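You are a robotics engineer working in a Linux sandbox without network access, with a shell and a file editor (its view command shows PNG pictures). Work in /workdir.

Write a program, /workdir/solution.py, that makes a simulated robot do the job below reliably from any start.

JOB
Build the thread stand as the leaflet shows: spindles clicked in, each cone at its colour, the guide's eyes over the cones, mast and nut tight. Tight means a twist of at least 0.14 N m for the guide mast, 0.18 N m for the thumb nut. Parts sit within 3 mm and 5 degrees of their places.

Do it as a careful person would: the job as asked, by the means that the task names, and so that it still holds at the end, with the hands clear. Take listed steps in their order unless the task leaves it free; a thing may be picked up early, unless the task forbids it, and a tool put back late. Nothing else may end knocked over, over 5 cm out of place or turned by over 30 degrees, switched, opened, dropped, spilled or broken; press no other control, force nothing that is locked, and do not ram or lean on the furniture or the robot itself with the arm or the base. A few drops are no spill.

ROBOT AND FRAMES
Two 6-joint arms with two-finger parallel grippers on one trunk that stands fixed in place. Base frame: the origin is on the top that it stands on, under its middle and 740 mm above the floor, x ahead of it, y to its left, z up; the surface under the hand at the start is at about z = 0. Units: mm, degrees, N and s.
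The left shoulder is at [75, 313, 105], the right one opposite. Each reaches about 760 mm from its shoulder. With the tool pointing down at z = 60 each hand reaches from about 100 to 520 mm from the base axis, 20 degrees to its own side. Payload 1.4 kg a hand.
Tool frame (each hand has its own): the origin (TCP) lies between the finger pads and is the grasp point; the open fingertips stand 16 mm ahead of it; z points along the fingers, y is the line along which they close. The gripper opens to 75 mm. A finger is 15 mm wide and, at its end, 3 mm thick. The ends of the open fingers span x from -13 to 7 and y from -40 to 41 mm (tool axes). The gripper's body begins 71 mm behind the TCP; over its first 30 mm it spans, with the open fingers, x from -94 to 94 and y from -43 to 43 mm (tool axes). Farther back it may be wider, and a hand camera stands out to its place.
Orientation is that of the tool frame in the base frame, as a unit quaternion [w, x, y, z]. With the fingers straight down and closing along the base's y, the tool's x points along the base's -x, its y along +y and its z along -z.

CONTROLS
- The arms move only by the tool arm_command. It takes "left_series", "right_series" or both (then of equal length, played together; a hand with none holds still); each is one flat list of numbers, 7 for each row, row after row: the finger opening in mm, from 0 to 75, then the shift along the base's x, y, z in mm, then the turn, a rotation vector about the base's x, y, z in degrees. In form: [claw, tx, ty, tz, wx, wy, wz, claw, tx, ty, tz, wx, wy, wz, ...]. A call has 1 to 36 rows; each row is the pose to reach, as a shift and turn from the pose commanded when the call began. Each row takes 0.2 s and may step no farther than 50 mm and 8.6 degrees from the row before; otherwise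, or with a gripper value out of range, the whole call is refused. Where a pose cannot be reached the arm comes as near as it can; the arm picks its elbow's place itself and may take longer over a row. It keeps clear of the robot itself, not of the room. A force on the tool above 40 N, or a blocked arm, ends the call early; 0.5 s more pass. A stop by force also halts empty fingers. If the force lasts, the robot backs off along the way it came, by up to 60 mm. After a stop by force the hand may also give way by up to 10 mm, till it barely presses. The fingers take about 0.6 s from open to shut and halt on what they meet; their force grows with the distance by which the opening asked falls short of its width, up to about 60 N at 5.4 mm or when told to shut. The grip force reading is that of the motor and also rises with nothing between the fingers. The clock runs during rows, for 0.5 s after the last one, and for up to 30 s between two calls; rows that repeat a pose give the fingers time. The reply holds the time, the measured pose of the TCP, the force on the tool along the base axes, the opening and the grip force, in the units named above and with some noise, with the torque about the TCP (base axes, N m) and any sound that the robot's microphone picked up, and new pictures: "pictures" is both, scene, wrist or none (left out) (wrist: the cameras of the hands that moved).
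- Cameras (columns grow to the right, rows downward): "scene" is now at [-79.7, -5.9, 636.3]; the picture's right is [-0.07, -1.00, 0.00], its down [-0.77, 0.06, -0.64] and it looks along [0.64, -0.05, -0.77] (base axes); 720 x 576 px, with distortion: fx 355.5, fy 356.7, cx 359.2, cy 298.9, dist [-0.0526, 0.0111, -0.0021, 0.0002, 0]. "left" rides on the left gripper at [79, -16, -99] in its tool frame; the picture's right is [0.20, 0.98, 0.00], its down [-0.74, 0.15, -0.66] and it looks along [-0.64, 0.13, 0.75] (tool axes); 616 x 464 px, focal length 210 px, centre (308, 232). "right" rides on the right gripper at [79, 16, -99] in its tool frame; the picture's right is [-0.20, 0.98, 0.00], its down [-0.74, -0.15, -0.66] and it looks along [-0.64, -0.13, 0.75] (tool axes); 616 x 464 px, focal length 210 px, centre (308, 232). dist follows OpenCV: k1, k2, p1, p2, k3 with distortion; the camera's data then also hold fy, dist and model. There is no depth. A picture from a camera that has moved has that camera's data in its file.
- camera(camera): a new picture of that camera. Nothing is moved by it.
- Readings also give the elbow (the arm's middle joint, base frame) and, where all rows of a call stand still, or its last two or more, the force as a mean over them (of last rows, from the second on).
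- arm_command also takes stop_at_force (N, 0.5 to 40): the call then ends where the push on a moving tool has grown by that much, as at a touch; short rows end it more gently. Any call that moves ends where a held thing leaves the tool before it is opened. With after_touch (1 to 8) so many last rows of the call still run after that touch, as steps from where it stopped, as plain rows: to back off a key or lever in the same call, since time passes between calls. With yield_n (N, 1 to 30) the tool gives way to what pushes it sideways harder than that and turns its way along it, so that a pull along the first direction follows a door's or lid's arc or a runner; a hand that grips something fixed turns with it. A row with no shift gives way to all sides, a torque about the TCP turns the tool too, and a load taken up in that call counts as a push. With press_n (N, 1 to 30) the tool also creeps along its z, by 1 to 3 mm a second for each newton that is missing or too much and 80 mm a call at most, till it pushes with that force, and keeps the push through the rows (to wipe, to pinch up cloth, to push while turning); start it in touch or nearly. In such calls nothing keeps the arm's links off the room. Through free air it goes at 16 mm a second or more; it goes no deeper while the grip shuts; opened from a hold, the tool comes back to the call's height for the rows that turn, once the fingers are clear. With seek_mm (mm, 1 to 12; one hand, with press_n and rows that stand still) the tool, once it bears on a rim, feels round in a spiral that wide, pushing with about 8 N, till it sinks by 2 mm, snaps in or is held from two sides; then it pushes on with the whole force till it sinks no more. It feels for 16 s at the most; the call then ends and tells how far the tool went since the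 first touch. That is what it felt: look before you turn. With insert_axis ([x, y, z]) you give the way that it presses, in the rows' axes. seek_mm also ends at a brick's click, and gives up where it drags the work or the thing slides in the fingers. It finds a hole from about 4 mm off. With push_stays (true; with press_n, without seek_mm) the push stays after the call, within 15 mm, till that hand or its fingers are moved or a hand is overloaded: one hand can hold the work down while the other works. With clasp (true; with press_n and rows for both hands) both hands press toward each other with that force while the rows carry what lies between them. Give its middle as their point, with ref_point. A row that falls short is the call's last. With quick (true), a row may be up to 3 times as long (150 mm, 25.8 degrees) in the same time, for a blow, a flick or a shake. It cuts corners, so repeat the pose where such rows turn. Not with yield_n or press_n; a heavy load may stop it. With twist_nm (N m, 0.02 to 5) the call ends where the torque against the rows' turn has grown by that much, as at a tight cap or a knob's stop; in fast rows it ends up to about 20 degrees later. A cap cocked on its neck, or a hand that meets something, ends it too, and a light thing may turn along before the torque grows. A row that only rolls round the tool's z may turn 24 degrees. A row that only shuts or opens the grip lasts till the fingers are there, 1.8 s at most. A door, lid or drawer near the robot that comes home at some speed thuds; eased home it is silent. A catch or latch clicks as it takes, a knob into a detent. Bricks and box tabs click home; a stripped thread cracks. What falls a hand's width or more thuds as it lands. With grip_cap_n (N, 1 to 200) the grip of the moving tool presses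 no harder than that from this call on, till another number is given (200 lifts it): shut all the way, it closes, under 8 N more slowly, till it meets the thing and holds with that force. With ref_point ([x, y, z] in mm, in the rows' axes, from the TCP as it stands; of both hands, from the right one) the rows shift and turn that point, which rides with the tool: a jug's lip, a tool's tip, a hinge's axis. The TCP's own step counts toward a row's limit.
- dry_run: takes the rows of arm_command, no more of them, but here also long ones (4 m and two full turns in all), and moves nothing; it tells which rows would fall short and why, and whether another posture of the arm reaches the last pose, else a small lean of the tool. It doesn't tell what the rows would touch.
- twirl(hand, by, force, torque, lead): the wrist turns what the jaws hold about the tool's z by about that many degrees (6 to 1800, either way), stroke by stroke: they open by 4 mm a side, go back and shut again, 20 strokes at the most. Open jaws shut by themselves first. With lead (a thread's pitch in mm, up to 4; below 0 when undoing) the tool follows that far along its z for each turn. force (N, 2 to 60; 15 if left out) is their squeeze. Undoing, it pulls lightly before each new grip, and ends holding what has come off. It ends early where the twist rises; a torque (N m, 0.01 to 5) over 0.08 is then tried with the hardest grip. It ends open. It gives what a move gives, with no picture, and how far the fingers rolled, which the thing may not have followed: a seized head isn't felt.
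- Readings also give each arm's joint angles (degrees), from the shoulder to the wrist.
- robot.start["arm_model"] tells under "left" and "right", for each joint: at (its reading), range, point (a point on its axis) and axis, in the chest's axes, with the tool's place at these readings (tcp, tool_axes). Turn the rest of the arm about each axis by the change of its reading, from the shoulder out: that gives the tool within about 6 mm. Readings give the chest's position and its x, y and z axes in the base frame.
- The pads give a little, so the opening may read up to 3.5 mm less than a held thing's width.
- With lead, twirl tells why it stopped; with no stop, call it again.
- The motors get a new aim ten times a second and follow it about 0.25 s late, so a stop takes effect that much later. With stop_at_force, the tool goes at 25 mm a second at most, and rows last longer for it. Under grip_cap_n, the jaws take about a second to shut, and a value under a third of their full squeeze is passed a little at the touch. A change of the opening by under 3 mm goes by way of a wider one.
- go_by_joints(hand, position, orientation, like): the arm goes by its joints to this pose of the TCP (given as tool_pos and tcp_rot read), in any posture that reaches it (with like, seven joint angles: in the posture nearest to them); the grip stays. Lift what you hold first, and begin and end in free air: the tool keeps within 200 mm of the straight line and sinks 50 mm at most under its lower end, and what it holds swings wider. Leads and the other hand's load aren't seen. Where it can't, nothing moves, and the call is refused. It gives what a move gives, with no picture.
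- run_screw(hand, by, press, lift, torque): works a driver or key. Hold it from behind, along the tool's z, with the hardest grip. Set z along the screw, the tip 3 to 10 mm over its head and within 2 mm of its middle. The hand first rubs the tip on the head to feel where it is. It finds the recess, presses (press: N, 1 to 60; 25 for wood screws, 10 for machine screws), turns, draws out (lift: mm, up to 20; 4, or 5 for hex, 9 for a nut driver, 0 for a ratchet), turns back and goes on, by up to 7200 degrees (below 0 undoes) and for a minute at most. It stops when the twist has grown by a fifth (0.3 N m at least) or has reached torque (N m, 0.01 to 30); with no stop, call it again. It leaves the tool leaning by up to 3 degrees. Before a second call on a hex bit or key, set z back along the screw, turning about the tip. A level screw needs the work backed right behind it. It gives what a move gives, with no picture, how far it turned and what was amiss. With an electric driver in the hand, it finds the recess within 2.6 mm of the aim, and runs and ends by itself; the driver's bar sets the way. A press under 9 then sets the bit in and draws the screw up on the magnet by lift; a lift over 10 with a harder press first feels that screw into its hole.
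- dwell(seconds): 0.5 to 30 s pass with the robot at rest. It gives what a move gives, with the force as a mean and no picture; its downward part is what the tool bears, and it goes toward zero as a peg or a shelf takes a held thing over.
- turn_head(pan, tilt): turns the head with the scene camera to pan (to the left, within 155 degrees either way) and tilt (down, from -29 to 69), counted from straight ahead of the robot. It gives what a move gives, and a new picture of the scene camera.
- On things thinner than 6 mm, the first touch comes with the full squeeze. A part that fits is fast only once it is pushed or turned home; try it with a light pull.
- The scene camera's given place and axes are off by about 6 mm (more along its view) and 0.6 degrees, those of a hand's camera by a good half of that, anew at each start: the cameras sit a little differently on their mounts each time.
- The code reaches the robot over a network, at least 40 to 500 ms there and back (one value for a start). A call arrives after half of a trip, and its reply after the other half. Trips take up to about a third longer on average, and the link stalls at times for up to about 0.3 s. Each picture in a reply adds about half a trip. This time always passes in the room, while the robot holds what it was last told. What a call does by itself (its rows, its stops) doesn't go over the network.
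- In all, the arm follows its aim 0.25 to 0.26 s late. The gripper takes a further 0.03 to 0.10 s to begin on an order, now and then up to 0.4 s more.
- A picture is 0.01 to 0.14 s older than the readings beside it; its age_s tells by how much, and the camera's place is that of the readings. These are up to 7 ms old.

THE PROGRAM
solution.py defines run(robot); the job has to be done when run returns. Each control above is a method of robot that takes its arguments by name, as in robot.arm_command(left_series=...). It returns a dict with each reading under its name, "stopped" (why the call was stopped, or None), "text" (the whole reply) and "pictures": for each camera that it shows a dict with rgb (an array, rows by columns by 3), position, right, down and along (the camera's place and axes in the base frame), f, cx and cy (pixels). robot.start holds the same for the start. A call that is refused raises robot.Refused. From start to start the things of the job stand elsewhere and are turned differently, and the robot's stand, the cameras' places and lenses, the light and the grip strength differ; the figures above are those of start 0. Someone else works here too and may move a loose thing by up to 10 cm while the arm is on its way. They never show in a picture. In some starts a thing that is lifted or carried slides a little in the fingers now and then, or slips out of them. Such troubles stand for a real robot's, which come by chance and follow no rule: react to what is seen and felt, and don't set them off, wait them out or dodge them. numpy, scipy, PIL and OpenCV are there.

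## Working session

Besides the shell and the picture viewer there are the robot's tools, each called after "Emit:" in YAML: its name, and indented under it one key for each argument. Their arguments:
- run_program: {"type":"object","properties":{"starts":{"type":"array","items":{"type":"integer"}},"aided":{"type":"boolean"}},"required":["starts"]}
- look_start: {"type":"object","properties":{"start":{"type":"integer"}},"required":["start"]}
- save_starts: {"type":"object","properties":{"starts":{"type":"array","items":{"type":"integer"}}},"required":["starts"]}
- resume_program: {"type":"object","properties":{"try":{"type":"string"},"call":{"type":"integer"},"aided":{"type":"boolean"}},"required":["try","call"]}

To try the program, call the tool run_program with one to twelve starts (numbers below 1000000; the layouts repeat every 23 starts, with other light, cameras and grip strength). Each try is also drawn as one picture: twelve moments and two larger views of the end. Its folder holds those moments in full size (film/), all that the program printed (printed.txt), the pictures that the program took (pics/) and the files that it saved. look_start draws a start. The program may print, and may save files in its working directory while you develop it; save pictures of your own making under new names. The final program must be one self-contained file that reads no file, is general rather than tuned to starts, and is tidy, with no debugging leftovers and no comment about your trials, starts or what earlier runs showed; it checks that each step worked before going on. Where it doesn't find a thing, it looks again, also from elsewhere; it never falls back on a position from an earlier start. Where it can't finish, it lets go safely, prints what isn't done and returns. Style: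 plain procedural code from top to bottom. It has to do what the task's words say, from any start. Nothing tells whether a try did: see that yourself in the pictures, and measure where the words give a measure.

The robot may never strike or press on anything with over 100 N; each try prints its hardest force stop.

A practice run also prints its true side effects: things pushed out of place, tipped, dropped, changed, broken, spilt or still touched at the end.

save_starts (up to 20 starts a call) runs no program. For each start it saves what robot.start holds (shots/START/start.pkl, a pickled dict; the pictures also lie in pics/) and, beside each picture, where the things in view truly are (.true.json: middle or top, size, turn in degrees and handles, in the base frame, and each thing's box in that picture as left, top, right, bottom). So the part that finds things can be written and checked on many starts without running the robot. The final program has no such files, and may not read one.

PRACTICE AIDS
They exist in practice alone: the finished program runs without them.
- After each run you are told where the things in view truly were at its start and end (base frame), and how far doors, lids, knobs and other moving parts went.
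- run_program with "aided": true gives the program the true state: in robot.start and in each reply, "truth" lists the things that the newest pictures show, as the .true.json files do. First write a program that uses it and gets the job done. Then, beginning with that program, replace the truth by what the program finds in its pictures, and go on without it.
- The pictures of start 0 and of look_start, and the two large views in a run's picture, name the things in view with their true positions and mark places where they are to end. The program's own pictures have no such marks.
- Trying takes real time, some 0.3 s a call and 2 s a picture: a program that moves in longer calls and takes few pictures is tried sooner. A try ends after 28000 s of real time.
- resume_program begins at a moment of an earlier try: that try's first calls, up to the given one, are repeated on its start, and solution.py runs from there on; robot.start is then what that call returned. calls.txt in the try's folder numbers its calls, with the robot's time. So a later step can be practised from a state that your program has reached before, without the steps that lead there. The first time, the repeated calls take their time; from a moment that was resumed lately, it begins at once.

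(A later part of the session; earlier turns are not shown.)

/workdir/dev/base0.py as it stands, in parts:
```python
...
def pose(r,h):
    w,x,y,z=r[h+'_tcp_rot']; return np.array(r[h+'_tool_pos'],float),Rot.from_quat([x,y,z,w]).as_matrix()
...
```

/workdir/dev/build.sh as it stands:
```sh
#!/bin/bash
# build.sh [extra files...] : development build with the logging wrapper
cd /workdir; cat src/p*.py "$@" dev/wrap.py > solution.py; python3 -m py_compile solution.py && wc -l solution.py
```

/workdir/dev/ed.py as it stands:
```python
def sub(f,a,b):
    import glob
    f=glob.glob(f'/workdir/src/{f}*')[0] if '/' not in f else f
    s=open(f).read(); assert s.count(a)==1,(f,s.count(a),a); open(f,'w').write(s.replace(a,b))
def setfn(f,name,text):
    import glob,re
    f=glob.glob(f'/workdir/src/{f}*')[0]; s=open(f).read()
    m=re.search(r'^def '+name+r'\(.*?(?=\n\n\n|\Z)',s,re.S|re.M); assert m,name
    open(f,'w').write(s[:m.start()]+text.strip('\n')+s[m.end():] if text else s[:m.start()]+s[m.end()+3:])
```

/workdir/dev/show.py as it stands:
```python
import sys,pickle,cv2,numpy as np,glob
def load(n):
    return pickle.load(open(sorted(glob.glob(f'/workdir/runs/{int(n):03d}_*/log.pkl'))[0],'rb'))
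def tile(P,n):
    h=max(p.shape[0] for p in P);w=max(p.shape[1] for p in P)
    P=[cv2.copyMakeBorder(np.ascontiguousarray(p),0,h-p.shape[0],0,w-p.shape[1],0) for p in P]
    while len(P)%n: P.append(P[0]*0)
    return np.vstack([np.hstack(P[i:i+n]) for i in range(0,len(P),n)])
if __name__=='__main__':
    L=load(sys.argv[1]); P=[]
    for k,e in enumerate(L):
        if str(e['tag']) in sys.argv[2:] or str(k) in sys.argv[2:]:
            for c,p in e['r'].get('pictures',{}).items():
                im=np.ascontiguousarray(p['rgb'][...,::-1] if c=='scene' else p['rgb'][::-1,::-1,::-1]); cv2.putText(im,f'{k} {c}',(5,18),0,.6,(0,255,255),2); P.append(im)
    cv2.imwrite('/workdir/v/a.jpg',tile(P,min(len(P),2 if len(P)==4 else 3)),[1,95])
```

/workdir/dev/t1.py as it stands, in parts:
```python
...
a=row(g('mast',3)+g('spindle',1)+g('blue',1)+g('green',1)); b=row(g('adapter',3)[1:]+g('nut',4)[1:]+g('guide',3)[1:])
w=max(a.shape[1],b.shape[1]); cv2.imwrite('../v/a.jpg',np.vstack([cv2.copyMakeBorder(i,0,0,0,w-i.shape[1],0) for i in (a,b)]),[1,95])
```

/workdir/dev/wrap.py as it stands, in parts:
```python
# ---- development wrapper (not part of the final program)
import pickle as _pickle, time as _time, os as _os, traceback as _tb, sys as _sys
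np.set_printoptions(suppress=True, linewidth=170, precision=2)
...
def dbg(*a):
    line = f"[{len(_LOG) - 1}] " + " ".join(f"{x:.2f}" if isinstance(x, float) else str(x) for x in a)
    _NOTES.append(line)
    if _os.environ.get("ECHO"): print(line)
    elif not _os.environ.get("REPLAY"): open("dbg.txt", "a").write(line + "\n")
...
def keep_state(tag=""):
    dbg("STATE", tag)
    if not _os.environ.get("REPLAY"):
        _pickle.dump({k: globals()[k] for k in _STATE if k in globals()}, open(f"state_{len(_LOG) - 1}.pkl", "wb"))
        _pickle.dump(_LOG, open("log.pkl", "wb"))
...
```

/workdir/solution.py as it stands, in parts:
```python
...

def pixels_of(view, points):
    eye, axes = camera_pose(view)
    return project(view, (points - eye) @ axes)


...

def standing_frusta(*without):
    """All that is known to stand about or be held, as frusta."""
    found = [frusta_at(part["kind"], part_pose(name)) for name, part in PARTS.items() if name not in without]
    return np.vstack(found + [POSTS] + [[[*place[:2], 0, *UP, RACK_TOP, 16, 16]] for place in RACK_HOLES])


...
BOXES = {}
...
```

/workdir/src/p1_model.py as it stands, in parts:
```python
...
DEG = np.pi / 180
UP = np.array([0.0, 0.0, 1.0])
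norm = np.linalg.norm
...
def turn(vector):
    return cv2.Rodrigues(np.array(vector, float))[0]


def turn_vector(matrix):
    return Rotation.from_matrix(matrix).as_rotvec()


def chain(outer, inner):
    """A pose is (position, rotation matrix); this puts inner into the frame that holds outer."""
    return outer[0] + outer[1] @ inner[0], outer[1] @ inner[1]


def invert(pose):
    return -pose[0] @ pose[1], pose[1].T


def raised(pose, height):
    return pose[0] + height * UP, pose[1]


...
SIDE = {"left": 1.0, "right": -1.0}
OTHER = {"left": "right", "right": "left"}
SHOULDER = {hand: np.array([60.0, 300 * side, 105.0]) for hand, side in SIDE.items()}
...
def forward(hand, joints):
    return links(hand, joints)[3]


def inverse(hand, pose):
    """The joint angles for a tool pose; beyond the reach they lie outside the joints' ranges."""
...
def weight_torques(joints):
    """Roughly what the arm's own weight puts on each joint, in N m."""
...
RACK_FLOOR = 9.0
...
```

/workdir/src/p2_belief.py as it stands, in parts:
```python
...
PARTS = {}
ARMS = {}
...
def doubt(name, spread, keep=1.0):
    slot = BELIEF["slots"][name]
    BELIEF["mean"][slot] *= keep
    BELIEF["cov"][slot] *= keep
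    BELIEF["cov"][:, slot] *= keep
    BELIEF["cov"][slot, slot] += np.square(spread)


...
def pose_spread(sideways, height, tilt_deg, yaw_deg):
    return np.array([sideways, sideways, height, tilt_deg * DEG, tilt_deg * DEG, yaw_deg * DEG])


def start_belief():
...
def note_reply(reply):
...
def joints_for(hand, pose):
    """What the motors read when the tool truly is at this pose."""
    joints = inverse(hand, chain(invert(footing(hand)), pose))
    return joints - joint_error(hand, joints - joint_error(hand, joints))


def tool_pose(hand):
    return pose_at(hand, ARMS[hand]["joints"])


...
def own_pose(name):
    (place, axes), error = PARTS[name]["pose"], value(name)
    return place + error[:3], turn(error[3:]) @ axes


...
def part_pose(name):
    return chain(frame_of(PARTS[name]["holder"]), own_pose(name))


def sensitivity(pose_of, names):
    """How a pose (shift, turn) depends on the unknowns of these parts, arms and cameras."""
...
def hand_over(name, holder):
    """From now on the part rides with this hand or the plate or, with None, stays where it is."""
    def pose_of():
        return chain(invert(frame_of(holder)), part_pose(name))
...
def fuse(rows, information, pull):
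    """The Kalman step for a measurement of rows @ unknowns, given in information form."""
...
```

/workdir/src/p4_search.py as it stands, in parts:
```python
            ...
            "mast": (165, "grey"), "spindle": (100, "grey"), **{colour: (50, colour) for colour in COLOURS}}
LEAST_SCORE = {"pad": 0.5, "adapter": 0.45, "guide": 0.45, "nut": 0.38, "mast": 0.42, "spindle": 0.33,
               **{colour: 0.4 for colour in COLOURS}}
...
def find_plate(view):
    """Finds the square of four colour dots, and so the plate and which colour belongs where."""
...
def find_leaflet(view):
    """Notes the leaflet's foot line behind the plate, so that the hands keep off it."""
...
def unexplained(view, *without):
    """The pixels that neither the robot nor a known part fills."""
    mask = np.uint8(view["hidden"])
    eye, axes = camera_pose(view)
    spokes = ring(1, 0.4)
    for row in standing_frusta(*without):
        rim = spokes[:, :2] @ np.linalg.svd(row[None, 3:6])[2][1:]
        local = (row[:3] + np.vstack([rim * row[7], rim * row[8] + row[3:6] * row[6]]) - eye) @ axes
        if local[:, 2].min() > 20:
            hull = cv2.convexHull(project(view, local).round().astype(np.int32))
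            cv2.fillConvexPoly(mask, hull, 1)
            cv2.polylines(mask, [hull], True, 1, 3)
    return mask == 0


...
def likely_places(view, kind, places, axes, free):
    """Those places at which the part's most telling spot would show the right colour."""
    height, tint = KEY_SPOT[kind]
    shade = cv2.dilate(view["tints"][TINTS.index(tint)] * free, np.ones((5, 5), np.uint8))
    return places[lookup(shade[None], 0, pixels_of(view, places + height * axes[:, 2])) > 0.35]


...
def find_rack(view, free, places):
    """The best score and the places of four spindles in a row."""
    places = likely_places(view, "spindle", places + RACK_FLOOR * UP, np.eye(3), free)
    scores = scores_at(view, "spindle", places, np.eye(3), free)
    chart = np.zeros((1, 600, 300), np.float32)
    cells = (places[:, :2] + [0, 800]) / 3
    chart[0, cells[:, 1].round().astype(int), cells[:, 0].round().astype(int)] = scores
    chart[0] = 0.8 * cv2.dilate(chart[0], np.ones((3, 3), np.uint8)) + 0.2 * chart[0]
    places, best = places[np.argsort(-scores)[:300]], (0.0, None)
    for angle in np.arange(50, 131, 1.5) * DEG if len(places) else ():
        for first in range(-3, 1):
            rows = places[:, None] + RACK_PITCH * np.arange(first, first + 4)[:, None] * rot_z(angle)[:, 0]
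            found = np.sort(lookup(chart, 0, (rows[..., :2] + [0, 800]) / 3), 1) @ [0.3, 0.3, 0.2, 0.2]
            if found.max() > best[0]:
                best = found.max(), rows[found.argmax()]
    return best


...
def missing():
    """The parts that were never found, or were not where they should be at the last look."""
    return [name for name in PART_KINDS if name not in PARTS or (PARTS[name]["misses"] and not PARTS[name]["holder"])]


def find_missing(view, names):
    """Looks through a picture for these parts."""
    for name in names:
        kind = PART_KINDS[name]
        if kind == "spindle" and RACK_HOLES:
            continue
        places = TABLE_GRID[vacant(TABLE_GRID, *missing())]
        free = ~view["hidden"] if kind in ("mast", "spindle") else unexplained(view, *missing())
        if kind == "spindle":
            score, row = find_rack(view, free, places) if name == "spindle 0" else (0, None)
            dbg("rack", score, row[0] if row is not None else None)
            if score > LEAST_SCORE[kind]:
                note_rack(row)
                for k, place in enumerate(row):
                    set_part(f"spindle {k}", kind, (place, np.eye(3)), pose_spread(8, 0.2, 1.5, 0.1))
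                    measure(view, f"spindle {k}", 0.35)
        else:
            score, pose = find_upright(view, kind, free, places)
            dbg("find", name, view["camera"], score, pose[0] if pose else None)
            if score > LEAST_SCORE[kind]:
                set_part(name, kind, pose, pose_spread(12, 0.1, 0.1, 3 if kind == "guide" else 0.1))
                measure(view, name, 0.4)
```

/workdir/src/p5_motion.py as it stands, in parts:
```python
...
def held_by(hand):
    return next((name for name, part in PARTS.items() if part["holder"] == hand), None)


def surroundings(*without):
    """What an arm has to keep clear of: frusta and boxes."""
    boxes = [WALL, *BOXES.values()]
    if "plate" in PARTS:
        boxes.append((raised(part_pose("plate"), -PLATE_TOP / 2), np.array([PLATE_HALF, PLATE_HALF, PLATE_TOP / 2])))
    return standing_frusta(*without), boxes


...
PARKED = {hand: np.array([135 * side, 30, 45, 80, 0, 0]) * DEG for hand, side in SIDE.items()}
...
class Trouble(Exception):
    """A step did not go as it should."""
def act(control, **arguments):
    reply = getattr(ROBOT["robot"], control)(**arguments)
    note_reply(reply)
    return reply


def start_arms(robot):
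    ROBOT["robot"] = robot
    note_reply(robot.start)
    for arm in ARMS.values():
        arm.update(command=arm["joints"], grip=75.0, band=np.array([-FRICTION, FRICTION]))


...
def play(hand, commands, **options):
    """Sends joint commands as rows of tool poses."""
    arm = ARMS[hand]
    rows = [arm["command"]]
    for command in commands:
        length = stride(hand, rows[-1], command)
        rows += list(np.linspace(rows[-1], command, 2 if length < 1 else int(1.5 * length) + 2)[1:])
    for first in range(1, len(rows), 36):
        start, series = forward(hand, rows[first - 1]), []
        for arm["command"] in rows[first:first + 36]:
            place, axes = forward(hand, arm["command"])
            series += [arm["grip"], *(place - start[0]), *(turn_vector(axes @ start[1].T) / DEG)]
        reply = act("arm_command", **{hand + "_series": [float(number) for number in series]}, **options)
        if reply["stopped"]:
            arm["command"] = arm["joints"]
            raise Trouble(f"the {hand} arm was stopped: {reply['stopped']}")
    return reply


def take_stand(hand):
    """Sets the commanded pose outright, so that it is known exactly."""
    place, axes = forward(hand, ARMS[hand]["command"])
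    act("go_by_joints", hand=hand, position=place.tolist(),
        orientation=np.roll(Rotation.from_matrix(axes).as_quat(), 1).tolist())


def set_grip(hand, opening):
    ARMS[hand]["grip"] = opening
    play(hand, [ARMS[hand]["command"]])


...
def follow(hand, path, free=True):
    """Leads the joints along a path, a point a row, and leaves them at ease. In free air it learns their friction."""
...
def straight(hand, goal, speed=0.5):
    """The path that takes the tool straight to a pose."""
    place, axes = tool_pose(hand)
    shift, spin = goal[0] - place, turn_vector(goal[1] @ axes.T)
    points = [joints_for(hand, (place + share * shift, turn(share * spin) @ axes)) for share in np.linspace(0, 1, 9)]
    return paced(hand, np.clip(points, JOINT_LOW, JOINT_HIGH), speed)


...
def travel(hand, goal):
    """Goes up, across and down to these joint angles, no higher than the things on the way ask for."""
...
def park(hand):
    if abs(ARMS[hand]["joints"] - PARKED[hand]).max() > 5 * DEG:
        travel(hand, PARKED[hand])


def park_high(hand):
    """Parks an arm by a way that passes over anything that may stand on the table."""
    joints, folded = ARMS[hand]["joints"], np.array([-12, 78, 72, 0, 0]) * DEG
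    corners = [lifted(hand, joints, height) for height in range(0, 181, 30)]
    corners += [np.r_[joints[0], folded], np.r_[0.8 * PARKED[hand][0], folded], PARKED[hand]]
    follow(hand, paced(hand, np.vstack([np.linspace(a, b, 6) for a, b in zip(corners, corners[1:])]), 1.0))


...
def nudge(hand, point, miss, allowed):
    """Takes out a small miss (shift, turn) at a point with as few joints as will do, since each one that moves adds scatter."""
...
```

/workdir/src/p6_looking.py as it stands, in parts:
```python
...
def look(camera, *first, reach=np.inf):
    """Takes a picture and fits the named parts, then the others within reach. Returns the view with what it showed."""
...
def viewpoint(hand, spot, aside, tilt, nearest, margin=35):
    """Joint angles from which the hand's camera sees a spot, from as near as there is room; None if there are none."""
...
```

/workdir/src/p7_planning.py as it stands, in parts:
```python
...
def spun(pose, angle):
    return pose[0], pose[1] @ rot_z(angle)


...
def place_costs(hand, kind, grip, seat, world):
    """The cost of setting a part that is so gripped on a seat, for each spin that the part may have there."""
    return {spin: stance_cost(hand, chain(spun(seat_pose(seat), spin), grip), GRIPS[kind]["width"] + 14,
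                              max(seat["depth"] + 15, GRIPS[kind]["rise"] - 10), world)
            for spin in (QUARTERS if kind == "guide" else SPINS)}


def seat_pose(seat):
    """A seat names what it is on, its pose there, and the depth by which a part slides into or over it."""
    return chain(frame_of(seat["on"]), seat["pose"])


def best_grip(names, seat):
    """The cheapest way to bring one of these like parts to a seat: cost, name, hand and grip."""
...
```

```bash
cd /workdir/dev; python3 - <<'E'
from ed import *
sub('p4','"nut": 0.38, "mast": 0.42, "spindle": 0.33,','"nut": 0.52, "mast": 0.48, "spindle": 0.39,')
sub('p4','free = ~view["hidden"] if kind in ("mast", "spindle") else unexplained(view, *missing())','free = unexplained(view, *(PARTS if kind in ("mast", "spindle") else missing()))')
sub('p4','mask = np.uint8(view["hidden"])','mask = cv2.dilate(np.uint8(view["hidden"]), np.ones((9, 9), np.uint8))')
sub('p4','likely_places(view, "spindle", places + RACK_FLOOR * UP,','likely_places(view, "spindle", places[places[:, 0] > 200] + RACK_FLOOR * UP,')
E
cd ..; cat >> src/p6_looking.py <<'E'
def survey():
    """Parks the arms and looks over the table until the plate and all parts are found."""
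    for hand in SIDE:
        park(hand)
    for pan in (5, 30, -20):
        act("turn_head", pan=pan, tilt=55)
        view = look("scene")
        if not view["seen"].get("plate") and not find_plate(view):
            continue
        if "leaflet" not in BOXES:
            find_leaflet(view)
        find_missing(view, missing())
        if not missing():
            return
    if "plate" not in PARTS:
        raise Trouble("the base plate is not in sight")


def calibrate(hand):
    """Looks at the known parts from several postures, which tells the arm's and the camera's errors."""
    places = np.array([part_pose(name)[0] for name in PARTS])
    own = places[np.argsort(norm(places - SHOULDER[hand] - [300, 0, 0], axis=1))[:6]].mean(0)
    plate = part_pose("plate")[0]
    for spot, aside, tilt, nearest in ((plate, 0, 40, 330), (plate, 50, 35, 260), (own, 55, 30, 220),
                                       (own, -55, 30, 170), (own, 0, 15, 120), (plate, -55, 25, 120), (plate, 10, 10, 90)):
        joints = viewpoint(hand, spot, aside * SIDE[hand] * DEG, tilt * DEG, nearest, 30 + nearest / 8)
        if joints is not None:
            travel(hand, joints)
            view = look(hand, "plate", reach=600)
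            dbg("calib", hand, joints / DEG, {n: s for n, s in view["seen"].items() if s is False}, sum(s is True for s in view["seen"].values()))
            if any(view["seen"].values()):
                find_missing(view, [name for name in missing() if name not in PARTS])


E
cat > src/p8_handling.py <<'E'
# ------------------------------------------------------------------ picking up

def miss_of(pose, goal):
    """The shift and turn from a pose to a goal."""
    return np.r_[goal[0] - pose[0], turn_vector(goal[1] @ pose[1].T)]


def settle(hand, pose_of, goal, spread, tries=5):
    """Nudges the arm until a pose that rides with the tool is within a spread of its goal."""
    allowed = np.diag(1 / spread)
    for attempt in range(tries):
        miss = miss_of(pose_of(), goal)
        dbg("   miss", miss[:3], miss[3:] / DEG)
        if norm(allowed @ miss) < 1:
            break
        nudge(hand, pose_of()[0], miss, allowed)


def shift(hand, goal, speed=0.5, free=True):
    follow(hand, straight(hand, goal, speed), free)


def note_grasp(hand, name):
    """The part now rides with the hand, and the shut fingers have centred it between them."""
    hand_over(name, hand)
    doubt(name, np.r_[0.7, 2.5, 0.7, np.array([2, 1.2, 2]) * DEG])

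    def pinched():
        return chain(own_pose(name), (GRIPS[PARTS[name]["kind"]]["height"] * UP, np.eye(3)))
    rates, (place, axes) = sensitivity(pinched, [name]), pinched()
    rows = np.array([rates[1], np.cross(axes[:, 2], [0, 1, 0]) @ rates[3:]])
    information = np.diag(1 / np.array([0.3, 0.4 * DEG]) ** 2)
    fuse(rows, information, -information @ [place[1], axes[1, 2]])


def pick(hand, name, grip):
    """Takes a part up and makes sure of how it lies in the fingers."""
    kind = PARTS[name]["kind"]
    rise, width = GRIPS[kind]["rise"], GRIPS[kind]["width"]
    park(OTHER[hand])
    ARMS[hand]["grip"] = GRIPS[kind]["opening"]
    travel(hand, joints_for(hand, raised(chain(part_pose(name), grip), rise)))
    before = part_pose(name)
    seen = look(hand, name, reach=280)["seen"]
    dbg("hover", name, seen, part_pose(name)[0] - before[0])
    if not seen[name]:
        raise Trouble(f"the {kind} is not where it was")
    shift(hand, raised(chain(part_pose(name), grip), 3), 0.3)
    before = part_pose(name)
    seen = look(hand, name, reach=0)["seen"]
    dbg("down", name, seen, part_pose(name)[0] - before[0])
    settle(hand, lambda: tool_pose(hand), chain(part_pose(name), grip), pose_spread(1.2, 1.2, 1.5, 4))
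    set_grip(hand, 0)
    dbg("gap", ARMS[hand]["gap"], miss_of(tool_pose(hand), chain(part_pose(name), grip))[:3])
    if abs(ARMS[hand]["gap"] + 1.5 - width) > 5:
        raise Trouble(f"the fingers missed the {kind}")
    note_grasp(hand, name)
    shift(hand, raised(tool_pose(hand), rise), 0.3)
    before = own_pose(name)
    seen = look(hand, name, reach=0)["seen"]
    dbg("held", name, seen, ARMS[hand]["gap"], miss_of(before, own_pose(name)) / np.r_[1, 1, 1, DEG, DEG, DEG])


# ------------------------------------------------------------------ setting down

def carrying(hand, goal):
    """The tool's pose that brings the held part to a pose."""
    return chain(goal, invert(own_pose(held_by(hand))))


def height_over(name, seat):
    return (part_pose(name)[0] - seat_pose(seat)[0])[2]


E
cat > dev/x2.py <<'E'
JOB={}
def run(robot):
    start_belief(); start_arms(robot)
    for hand in SIDE:
        park_high(hand); take_stand(hand); dbg(hand,(ARMS[hand]["joints"]-PARKED[hand])/DEG)
    survey(); dbg("missing",missing())
    calibrate("left"); park("left"); calibrate("right"); dbg("missing",missing())
    keep_state("calibrated")
    seat=dict(on="plate",pose=(np.zeros(3),np.eye(3)),depth=13)
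    cost,name,hand,grip=best_grip(["mast"],seat); dbg(cost,name,hand)
    pick(hand,name,grip)
    keep_state("picked")
    costs=place_costs(hand,"mast",invert(own_pose(name)),seat,surroundings(name)); dbg({round(k/DEG):round(float(v),1) for k,v in costs.items()})
    spin=min(costs,key=costs.get)+30*DEG
    goal=lambda h: raised(spun(seat_pose(seat),spin),h)
    travel(hand,joints_for(hand,carrying(hand,goal(35))))
    dbg(look(hand,"plate",name,reach=0)["seen"])
    shift(hand,carrying(hand,goal(18)),0.2)
    for k in range(2):
        dbg(look(hand,"plate",name,reach=0)["seen"])
        settle(hand,lambda:part_pose(name),goal(17),pose_spread(.5,2,.8,6))
    JOB.update(hand=hand,seat=seat,spin=spin)
    look(hand,"plate",name,reach=0)
E
sed -i 's/^import pickle as _pickle/import pickle as _pickle/' dev/wrap.py
python3 - <<'E'
s=open('/workdir/dev/build.sh').read()
s=s.replace('cat src/p*.py','cat dev/head.py src/p*.py')
open('/workdir/dev/build.sh','w').write(s)
open('/workdir/dev/head.py','w').write('import os as _os; _os.environ["OMP_NUM_THREADS"]=_os.environ["OPENBLAS_NUM_THREADS"]="1"\n')
E
dev/build.sh dev/x2.py
```

```text
1460 solution.py
```

Emit:
run_program:
  starts: [0,19]

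```text
start 0: the program ran to its end; ended at 151 s after 55 calls; force stops 0; side effects: ts mast is still touched; picture: runs/009_start0/film.png
truly, at the start (base frame, mm): felt pad middle [177.0, 162.0, 5.0], turned -60.0 degrees; cone adapter middle [363.0, 368.0, 17.0], turned -119.0 degrees; red overlock cone middle [565.0, -216.0, 53.0], turned 169.0 degrees; felt pad middle [279.0, 229.0, 5.0], turned -56.0 degrees; cone adapter middle [436.0, 359.0, 17.0], turned 91.0 degrees; blue overlock cone middle [396.0, -340.0, 53.0], turned -42.0 degrees; felt pad middle [514.0, 158.0, 5.0], turned 83.0 degrees; cone adapter middle [521.0, 513.0, 17.0], turned -22.0 degrees; yellow overlock cone middle [535.0, -307.0, 53.0], turned 134.0 degrees; felt pad middle [399.0, 257.0, 5.0], turned 137.0 degrees; cone adapter middle [347.0, 444.0, 17.0], turned 1.0 degrees; green overlock cone middle [444.0, -235.0, 53.0], turned 74.0 degrees; thread guide middle [202.0, -180.0, 8.0], turned -75.0 degrees; spindle middle [501.0, 382.0, 62.0], turned -91.0 degrees; spindle middle [500.0, 338.0, 62.0], turned -91.0 degrees; spindle middle [499.0, 294.0, 62.0], turned -91.0 degrees
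truly, at the end (base frame, mm): felt pad middle [177.0, 162.0, 5.0], turned -60.0 degrees; cone adapter middle [363.0, 368.0, 17.0], turned -119.0 degrees; red overlock cone middle [565.0, -216.0, 53.0], turned 169.0 degrees; felt pad middle [279.0, 229.0, 5.0], turned -56.0 degrees; cone adapter middle [436.0, 359.0, 17.0], turned 91.0 degrees; blue overlock cone middle [396.0, -340.0, 53.0], turned -42.0 degrees; felt pad middle [514.0, 158.0, 5.0], turned 83.0 degrees; cone adapter middle [521.0, 513.0, 17.0], turned -22.0 degrees; yellow overlock cone middle [535.0, -307.0, 53.0], turned 134.0 degrees; felt pad middle [399.0, 257.0, 5.0], turned 137.0 degrees; cone adapter middle [347.0, 444.0, 17.0], turned 1.0 degrees; green overlock cone middle [444.0, -235.0, 53.0], turned 74.0 degrees; thread guide middle [202.0, -180.0, 8.0], turned -75.0 degrees; spindle middle [501.0, 382.0, 62.0], turned -91.0 degrees; spindle middle [500.0, 338.0, 62.0], turned -91.0 degrees; spindle middle [499.0, 294.0, 62.0], turned -91.0 degrees
calls 56 cpu 15 real 149

start 19: the program ran to its end; ended at 148 s after 58 calls; force stops 0; side effects: ts mast is still touched; picture: runs/009_start19/film.png
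truly, at the start (base frame, mm): felt pad middle [463.0, 312.0, 5.0], turned -92.0 degrees; cone adapter middle [158.0, 316.0, 17.0], turned 35.0 degrees; red overlock cone middle [404.0, -139.0, 53.0], turned -107.0 degrees; felt pad middle [519.0, 656.0, 5.0], turned -8.0 degrees; cone adapter middle [272.0, 387.0, 17.0], turned -59.0 degrees; blue overlock cone middle [316.0, -220.0, 53.0], turned 46.0 degrees; felt pad middle [281.0, 470.0, 5.0], turned 139.0 degrees; cone adapter middle [360.0, 472.0, 17.0], turned 100.0 degrees; yellow overlock cone middle [501.0, -251.0, 53.0], turned 152.0 degrees; felt pad middle [172.0, 420.0, 5.0], turned -115.0 degrees; cone adapter middle [509.0, 477.0, 17.0], turned -92.0 degrees; green overlock cone middle [399.0, -43.0, 53.0], turned -110.0 degrees; thread guide middle [230.0, -16.0, 8.0], turned 34.0 degrees; spindle middle [429.0, 540.0, 62.0], turned -86.0 degrees; spindle middle [433.0, 496.0, 62.0], turned -86.0 degrees; spindle middle [436.0, 453.0, 62.0], turned -86.0 degrees
truly, at the end (base frame, mm): felt pad middle [463.0, 312.0, 5.0], turned -92.0 degrees; cone adapter middle [158.0, 316.0, 17.0], turned 35.0 degrees; red overlock cone middle [404.0, -139.0, 53.0], turned -107.0 degrees; felt pad middle [519.0, 656.0, 5.0], turned -8.0 degrees; cone adapter middle [272.0, 387.0, 17.0], turned -59.0 degrees; blue overlock cone middle [316.0, -220.0, 53.0], turned 46.0 degrees; felt pad middle [281.0, 470.0, 5.0], turned 139.0 degrees; cone adapter middle [360.0, 472.0, 17.0], turned 100.0 degrees; yellow overlock cone middle [501.0, -251.0, 53.0], turned 152.0 degrees; felt pad middle [172.0, 420.0, 5.0], turned -115.0 degrees; cone adapter middle [509.0, 477.0, 17.0], turned -92.0 degrees; green overlock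 cone middle [399.0, -43.0, 53.0], turned -110.0 degrees; thread guide middle [230.0, -16.0, 8.0], turned 34.0 degrees; spindle middle [429.0, 540.0, 62.0], turned -86.0 degrees; spindle middle [433.0, 496.0, 62.0], turned -86.0 degrees; spindle middle [436.0, 453.0, 62.0], turned -86.0 degrees
calls 59 cpu 16 real 147
```

```bash
cd /workdir; grep -v " find .*scene" runs/009_start0/dbg.txt | cut -c1-260; grep -v " find .*scene" runs/009_start19/dbg.txt | cut -c1-260
cat > dev/rp.py <<'E'
"""Replay: rp.replay(run_folder, hook) runs that try's own solution.py (or the given one) on its logged replies."""
import os,sys,glob,pickle,cv2,numpy as np,re
os.environ["REPLAY"]="1"
from show import tile
class Done(BaseException): pass
def folder(f): return glob.glob(f'/workdir/runs/{f}')[0] if '_' in f else glob.glob(f'/workdir/runs/{int(f.split(":")[0]):03d}_start{f.split(":")[1]}')[0]
def pics(d):
    L=pickle.load(open(d+'/log.pkl','rb')); F=sorted(glob.glob(d+'/pics/*.png'),key=lambda f:int(os.path.basename(f).split('_')[0])); F=[f for f in F if not os.path.basename(f).startswith('000')]
    need=[(i,c) for i,e in enumerate(L) if i and e['r'] for c in e['r']['pictures']]
    return L,dict(zip(need,F[-len(need):] if len(F)>len(need) and os.environ.get('TAIL') else F))
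class Fake:
    class Refused(Exception): pass
    def __init__(s,d,stop): s.L,s.F=pics(d); s.start=s.L[0]['r']; s.i=0; s.stop=stop
    def __getattr__(s,name):
        def call(**k):
            s.i+=1
            if s.i>=len(s.L) or s.i>s.stop: raise Done
            e=s.L[s.i]
            if e['name']!=name: print('diverged at',s.i,name,e['name']); raise Done
            if e['r'] is None: raise s.Refused(e['refused'])
            r=dict(e['r']); r['pictures']={c:dict(p,rgb=cv2.imread(s.F[s.i,c])[...,::-1]) for c,p in r['pictures'].items()}
            return r
        return call
def overlay(G,view,names=None,s=1):
    im=np.uint8(view['rgb'][...,::-1]).copy(); im=cv2.resize(im,None,fx=s,fy=s,interpolation=cv2.INTER_CUBIC)
    for n in G['PARTS'] if names is None else names:
        X=G['outline'](view,G['PARTS'][n]['kind'],G['part_pose'](n),G['standing_frusta'](n))[0]
        for u,v in ((G['pixels_of'](view,X)+.5)*s).astype(int): im[v:v+1+(s>2),u:u+1+(s>2)]=(255,0,255)
    return im if view['camera']=='scene' else np.ascontiguousarray(im[::-1,::-1])
def replay(f,stop=10**9,hook=None,src=None):
    d=folder(f); G={}; exec(compile(open(src or d+'/solution.py').read(),'solution.py','exec'),G); R=Fake(d,stop); G['R']=R
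    if hook:
        look=G['look']
        def hooked(*a,**k):
            v=look(*a,**k); hook(G,R.i,v); return v
        G['look']=hooked
    try: G['run'](R)
    except Done: pass
    return G
if __name__=='__main__':
    # rp.py raw|fit RUN:START scale idx...
    mode,f,s=sys.argv[1],sys.argv[2],float(sys.argv[3]); want=list(map(int,sys.argv[4:])); P=[]
    def add(i,im):
        if s>1: h,w=im.shape[:2]; im=np.ascontiguousarray(im[int(h*.3):int(h*.88),int(w*.27):int(w*.73)])
        cv2.putText(im,str(i),(5,18),0,.6,(0,255,255),2); P.append(im)
    if mode=='raw':
        L,F=pics(folder(f))
        for w in want:
            (i,c),p=max(((k,p) for k,p in F.items() if k[0]<=w),key=lambda x:x[0]); im=cv2.resize(cv2.imread(p),None,fx=s,fy=s,interpolation=cv2.INTER_CUBIC); add(i,im if c=='scene' else np.ascontiguousarray(im[::-1,::-1]))
    else: replay(f,max(want),lambda G,i,v: add(i,overlay(G,v,s=s)) if i in want else None)
    cv2.imwrite('/workdir/v/a.jpg',tile(P,min(len(P),2 if len(P)==4 else 3)),[1,92])
E
```

```text
[2] left [-0.04 -0.08 -0.12 -0.13  0.49 -0.08]
[4] right [ 0.04 -0.19  0.14  0.    0.06 -0.44]
[6] rack 0.53 [498.24 253.13   9.  ]
[6] missing []
[8] calib left [-39.59 -42.94 105.91  76.6    0.06  -0.07] {} 11
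[10] calib left [-72.7    7.76  73.96  84.   -30.93 -83.76] {} 13
[12] calib left [-23.59   4.95  84.65  84.   -25.77 -80.89] {} 11
[14] calib left [21.65  4.33 94.01 72.44 32.05 70.35] {} 12
[16] calib left [ 2.58 11.48 91.74 61.02  3.54 -1.21] {} 10
[18] calib left [-30.83  14.76  85.18  67.26  26.86  59.38] {} 7
[20] calib left [-38.01  29.3   69.63  70.18   3.01 -10.32] {} 7
[24] calib right [ 49.93 -30.18 102.9   66.62   0.06  -0.02] {} 6
[26] calib right [78.62 21.97 53.98 84.   36.99 76.69] {} 13
[28] calib right [34.21 -7.12 95.35 84.   32.44 88.81] {} 7
[30] calib right [ -45.1    -0.05   75.9    84.    -26.56 -102.3 ] {'plate': False} 6
[32] calib right [  0.95  -5.96 104.65  65.29   2.84   0.24] {} 6
[34] calib right [ 44.52  32.62  58.4   74.4  -19.61 -58.5 ] {} 9
[36] calib right [50.56 57.83 26.   84.    3.91  9.87] {} 7
[36] missing []
[36] STATE calibrated
[36] 0.11 mast right
[38] hover mast {'mast': True, 'nut': None} [ 0.03  0.01 -0.  ]
[40] down mast {'mast': True} [ 0.08 -0.01 -0.  ]
[40]    miss [ 1.19 -0.96 -1.16] [-0.1  -0.17  0.07]
[41]    miss [ 1.13 -0.58  0.92] [-0.15 -0.19  0.05]
[42]    miss [ 0.44 -0.22  0.83] [-0.19  0.05  0.37]
[43] gap 26.30 [ 0.46 -0.19  0.94]
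[45] held mast {'mast': True} 26.30 [-0.11 -0.49 -0.06  0.16 -0.33 -0.06]
[45] STATE picked
[45] {0: inf, 15: inf, 30: 1.6, 45: 0.3, 60: 0.1, 75: 0.0, 90: 0.0, 105: 0.1, 120: 0.4, 135: inf, 150: inf, 165: inf, 180: inf, 195: inf, 210: inf, 225: inf, 240: inf, 255: inf, 270: inf, 285: inf, 300: inf, 315: inf, 330: inf, 345: inf}
[47] {'plate': True, 'mast': True}
[49] {'plate': True, 'mast': True}
[49]    miss [-1.24  1.19  2.42] [ 0.54 -0.15  0.27]
[50]    miss [-0.39  0.89  2.34] [ 0.49 -0.24  0.18]
[51]    miss [0.05 0.41 0.32] [ 0.3  -0.17  0.18]
[52] {'plate': True, 'mast': True}
[52]    miss [-0.25  0.36  0.58] [ 0.28 -0.14  0.22]
[53]    miss [0.38 0.3  0.24] [ 0.3  -0.25  0.27]
[54]    miss [0.12 0.26 0.05] [ 0.32 -0.12  0.29]
[55] STATE end
[2] left [-0.13 -0.37 -0.37  0.07  0.38  0.14]
[4] right [ 0.2   0.23 -0.62  0.36 -0.39 -0.18]
[6] rack 0.57 [446.5 406.5   9. ]
[6] missing []
[8] calib left [ -74.1    -7.21   89.63   84.    -34.41 -104.82] {} 10
[10] calib left [-16.28   0.53  86.96  84.   -29.83 -80.7 ] {} 13
[12] calib left [32.91 -0.18 96.82 75.41 28.6  75.55] {} 12
[14] calib left [12.14  6.52 95.75 62.35 -0.72  2.28] {} 11
[16] calib left [-10.55 -10.04 110.62  68.87  22.54  66.64] {'blue': False} 6
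[18] calib left [-21.3    2.69 103.65  63.56  -1.89  -6.84] {} 12
[22] calib right [ 63.38 -11.61  91.95  58.83   0.05  -0.06] {} 6
[24] calib right [85.6  48.81 26.   84.   32.94 66.51] {} 13
[26] calib right [57.44  0.69 84.59 84.   29.27 84.49] {} 7
[28] calib right [  0.89  -1.22  95.63  80.74 -29.69 -80.08] {} 8
[30] calib right [25.28  0.81 93.61 71.53 -0.43 -2.22] {} 7
[32] calib right [ 56.61  58.31  26.    84.   -23.21 -62.  ] {} 8
[34] calib right [63.27 58.04 26.   84.    0.66  7.23] {} 7
[34] missing []
[34] STATE calibrated
[34] 0.05 mast left
[39] hover mast {'mast': True, 'guide': None} [ 0.08 -0.02 -0.  ]
[41] down mast {'mast': True} [ 0.    0.03 -0.  ]
[41]    miss [-0.08 -1.18 -3.87] [-0.07  0.08 -0.03]
[42]    miss [-0.22 -1.04  3.88] [-0.34 -0.06 -0.05]
[43]    miss [ 0.26 -0.88  2.17] [-0.29 -0.13  0.11]
[44]    miss [-0.02  1.06 -1.71] [0.29 0.03 0.1 ]
[45]    miss [ 0.27 -0.15  0.74] [-0.07 -0.    0.16]
[46] gap 26.70 [ 0.44 -0.08  0.64]
[48] held mast {'mast': True} 26.70 [-3.19 -0.24  0.81  0.08 -0.5  -0.04]
[48] STATE picked
[48] {0: 1.3, 15: 0.5, 30: 0.2, 45: 0.0, 60: 0.0, 75: 0.2, 90: 0.5, 105: 1.2, 120: inf, 135: inf, 150: inf, 165: inf, 180: inf, 195: inf, 210: inf, 225: inf, 240: inf, 255: inf, 270: inf, 285: inf, 300: inf, 315: inf, 330: inf, 345: inf}
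[50] {'plate': True, 'mast': True}
[52] {'plate': True, 'mast': True}
[52]    miss [2.58 2.63 1.32] [ 0.36 -0.56  0.21]
[53]    miss [1.13 2.01 1.12] [ 0.37 -0.3  -0.17]
[54]    miss [-0.27  0.38  0.13] [ 0.01  0.03 -0.39]
[55] {'plate': True, 'mast': True}
[55]    miss [-0.29 -0.89  0.18] [-0.09  0.06 -0.47]
[56]    miss [-0.41  0.3  -0.1 ] [-0.08  0.06 -0.32]
[57]    miss [ 0.06 -0.14  1.4 ] [-0.3  -0.22 -0.32]
[58] STATE end
```

```bash
cd /workdir/dev; python3 rp.py fit 9:19 2.2 39 41 48 50 52 58; python3 - <<'E'
import rp,numpy as np,pickle
for f in ('9:0','9:19'):
    import glob
    S=pickle.load(open(sorted(glob.glob(rp.folder(f)+'/state*'))[-1],'rb')); B=S['BELIEF']; sd=np.sqrt(np.diag(B['cov'])); D=np.pi/180
    np.set_printoptions(suppress=True,precision=2,linewidth=200)
    for h in ('left','right'):
        sc=np.r_[np.full(18,1/D),1,1,1,np.full(3,1/D),1,1,1,np.full(3,1/D)]; v=B['mean'][B['slots'][h]]*sc; s=sd[B['slots'][h]]*sc
        print(h,'off',v[:6],'flex',v[7:11],'play',v[12:18],'seat',v[18:24],'foot',v[24:],'sd',s[18:21]); print(S['ARMS'][h]['band']/D)
E
```

```text
calls 59 cpu 19 real 16
left off [-0.89  0.71 -0.59  1.39 -3.52  1.6 ] flex [0.09 0.02 0.21 0.97] play [-0.13 -0.04 -0.   -0.03 -0.04 -0.06] seat [ 1.92  0.44  1.33 -0.39 -0.18 -0.29] foot [ 1.35 -0.86 -2.44 -0.12 -1.78 -0.01] sd [0.77 1.23 0.69]
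[[-0.48 -0.88 -1.06 -0.55 -0.76 -0.74]
 [ 0.53  1.15  0.64  0.67  0.88  0.68]]
right off [-0.52  0.4   0.42  0.76 -2.97 -0.12] flex [0.05 0.02 0.28 0.97] play [-0.11 -0.03 -0.01 -0.02 -0.01 -0.07] seat [ 0.24 -0.84  8.9   0.37 -0.15  0.13] foot [ 5.19 -2.39 -0.44 -0.15 -1.   -0.  ] sd [0.53 0.9  0.62]
[[-0.55 -1.93  0.45 -1.35 -0.84 -0.88]
 [ 0.44  0.16  0.29 -0.3   0.44  0.84]]
left off [ 0.12  0.28  0.07  0.19  0.66 -2.14] flex [0.03 0.01 0.3  0.87] play [-0.07 -0.03 -0.   -0.01 -0.05 -0.08] seat [-0.93 -1.85  0.21  0.18 -0.22 -0.12] foot [ 4.49  0.99 -1.48  0.05 -0.76  0.  ] sd [0.54 1.03 0.54]
[[-0.22 -0.89 -1.22 -1.68 -1.49 -0.82]
 [ 0.45  0.6   0.66  0.65  0.91  0.91]]
right off [-0.09  0.59  0.36 -1.29 -0.05  2.46] flex [0.06 0.03 0.34 1.12] play [-0.11 -0.03 -0.   -0.03 -0.04 -0.04] seat [-0.36  1.48  3.5   0.02 -0.08  0.08] foot [-0.04 -2.8   0.3   0.12 -1.33 -0.  ] sd [0.75 1.   0.62]
[[-0.36 -1.06  0.03 -0.57 -0.88 -0.61]
 [ 0.45  1.01 -0.31 -0.23  0.83  0.82]]
```

View /workdir/v/a.jpg

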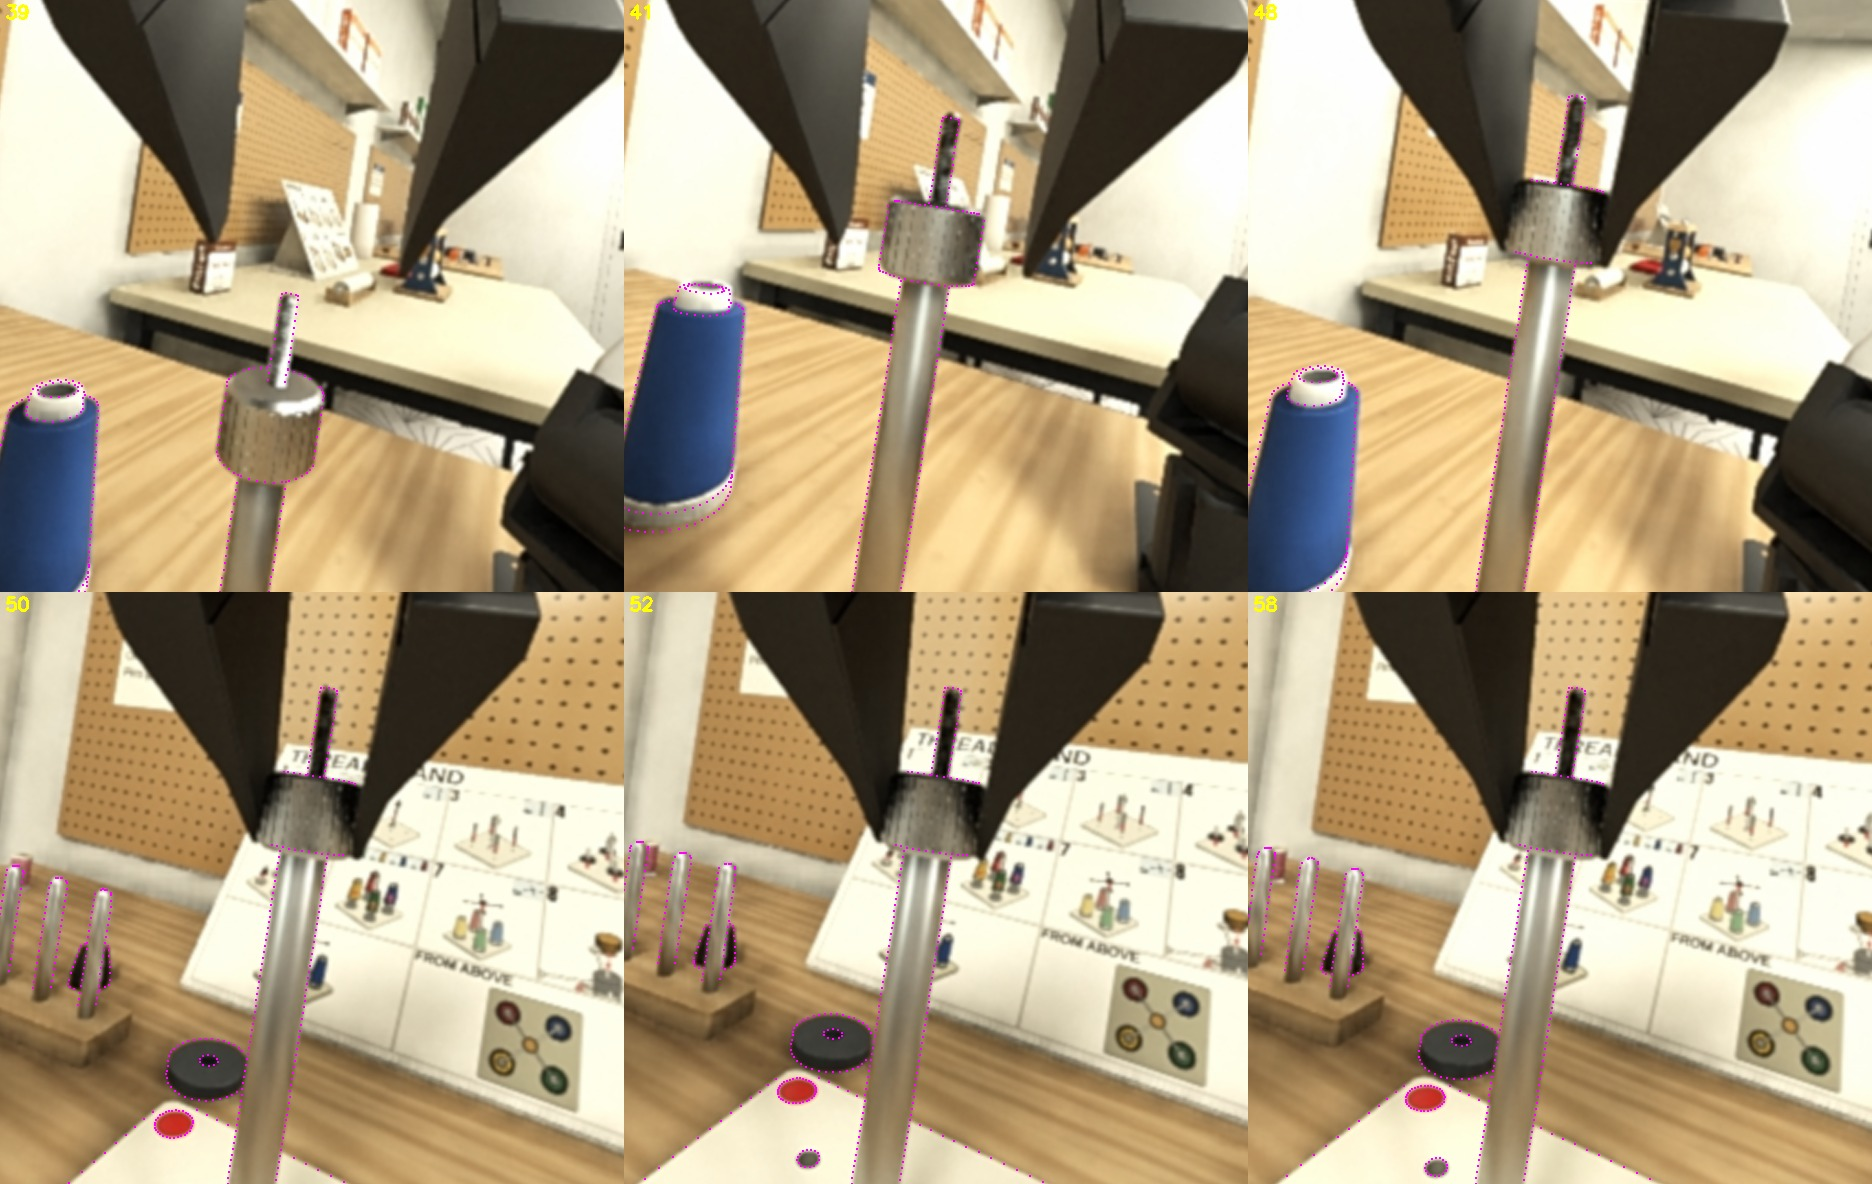

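```bash
cd /workdir/dev; cat > fr.py <<'E'
exec(open('lib.py').read())
import rp
def moves(f):
    L=pickle.load(open(rp.folder(f)+'/log.pkl','rb')); start_belief(); note_reply(L[0]['r']); out=[]
    for i,e in enumerate(L):
        if not e['r']: continue
        q0={h:ARMS[h]['joints'] for h in SIDE}; note_reply(e['r'])
        if e['name']=='arm_command' and 'follow' in e['who']:
            h='left' if 'left_series' in e['args'] else 'right'; S=np.reshape(e['args'][h+'_series'],(-1,7))
            if len(S)<4 or norm(S[-2]-S[-3])>1e-6: continue
            p,R=forward(h,e['cmd'][h]); p0=p-S[-1,1:4]; R0=turn(S[-1,4:]*DEG).T@R
            C=np.array([inverse(h,(p0+s[1:4],turn(s[4:]*DEG)@R0)) for s in S])
            out.append(dict(i=i,h=h,who=e['who'],C=C,q0=q0[h],q=ARMS[h]['joints'],band=e['band'][h],gap=ARMS[h]['gap']))
    return out
if __name__=='__main__':
  import matplotlib; matplotlib.use('Agg'); import matplotlib.pyplot as plt
  fs=sys.argv[1:]; fig,ax=plt.subplots(2*len(fs),6,figsize=(20,5.5*len(fs)))
  for k,f in enumerate(fs):
    for m in moves(f):
        s=np.sign(np.round((m['C'][-2]-m['C'][-1])/DEG,2)); lead=(m['C'][-2]-m['q'])/DEG; g=weight_torques(m['q'])
        for j in range(6):
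            if s[j]: ax[2*k+(m['h']=='right'),j].plot(g[j] if j in(1,2,3,4) else m['i'],lead[j],('r' if s[j]>0 else 'b')+('o' if 'travel' in m['who'] else 'x' if 'nudge' in m['who'] else 's'))
  for a in ax.flat: a.grid()
  plt.tight_layout(); plt.savefig('../v/a.jpg',dpi=80)
E
python3 fr.py 9:0 9:19
```

```text
Traceback (most recent call last):
  File "/workdir/dev/fr.py", line 16, in <module>
    import matplotlib; matplotlib.use('Agg'); import matplotlib.pyplot as plt
    ^^^^^^^^^^^^^^^^^
ModuleNotFoundError: No module named 'matplotlib'
```

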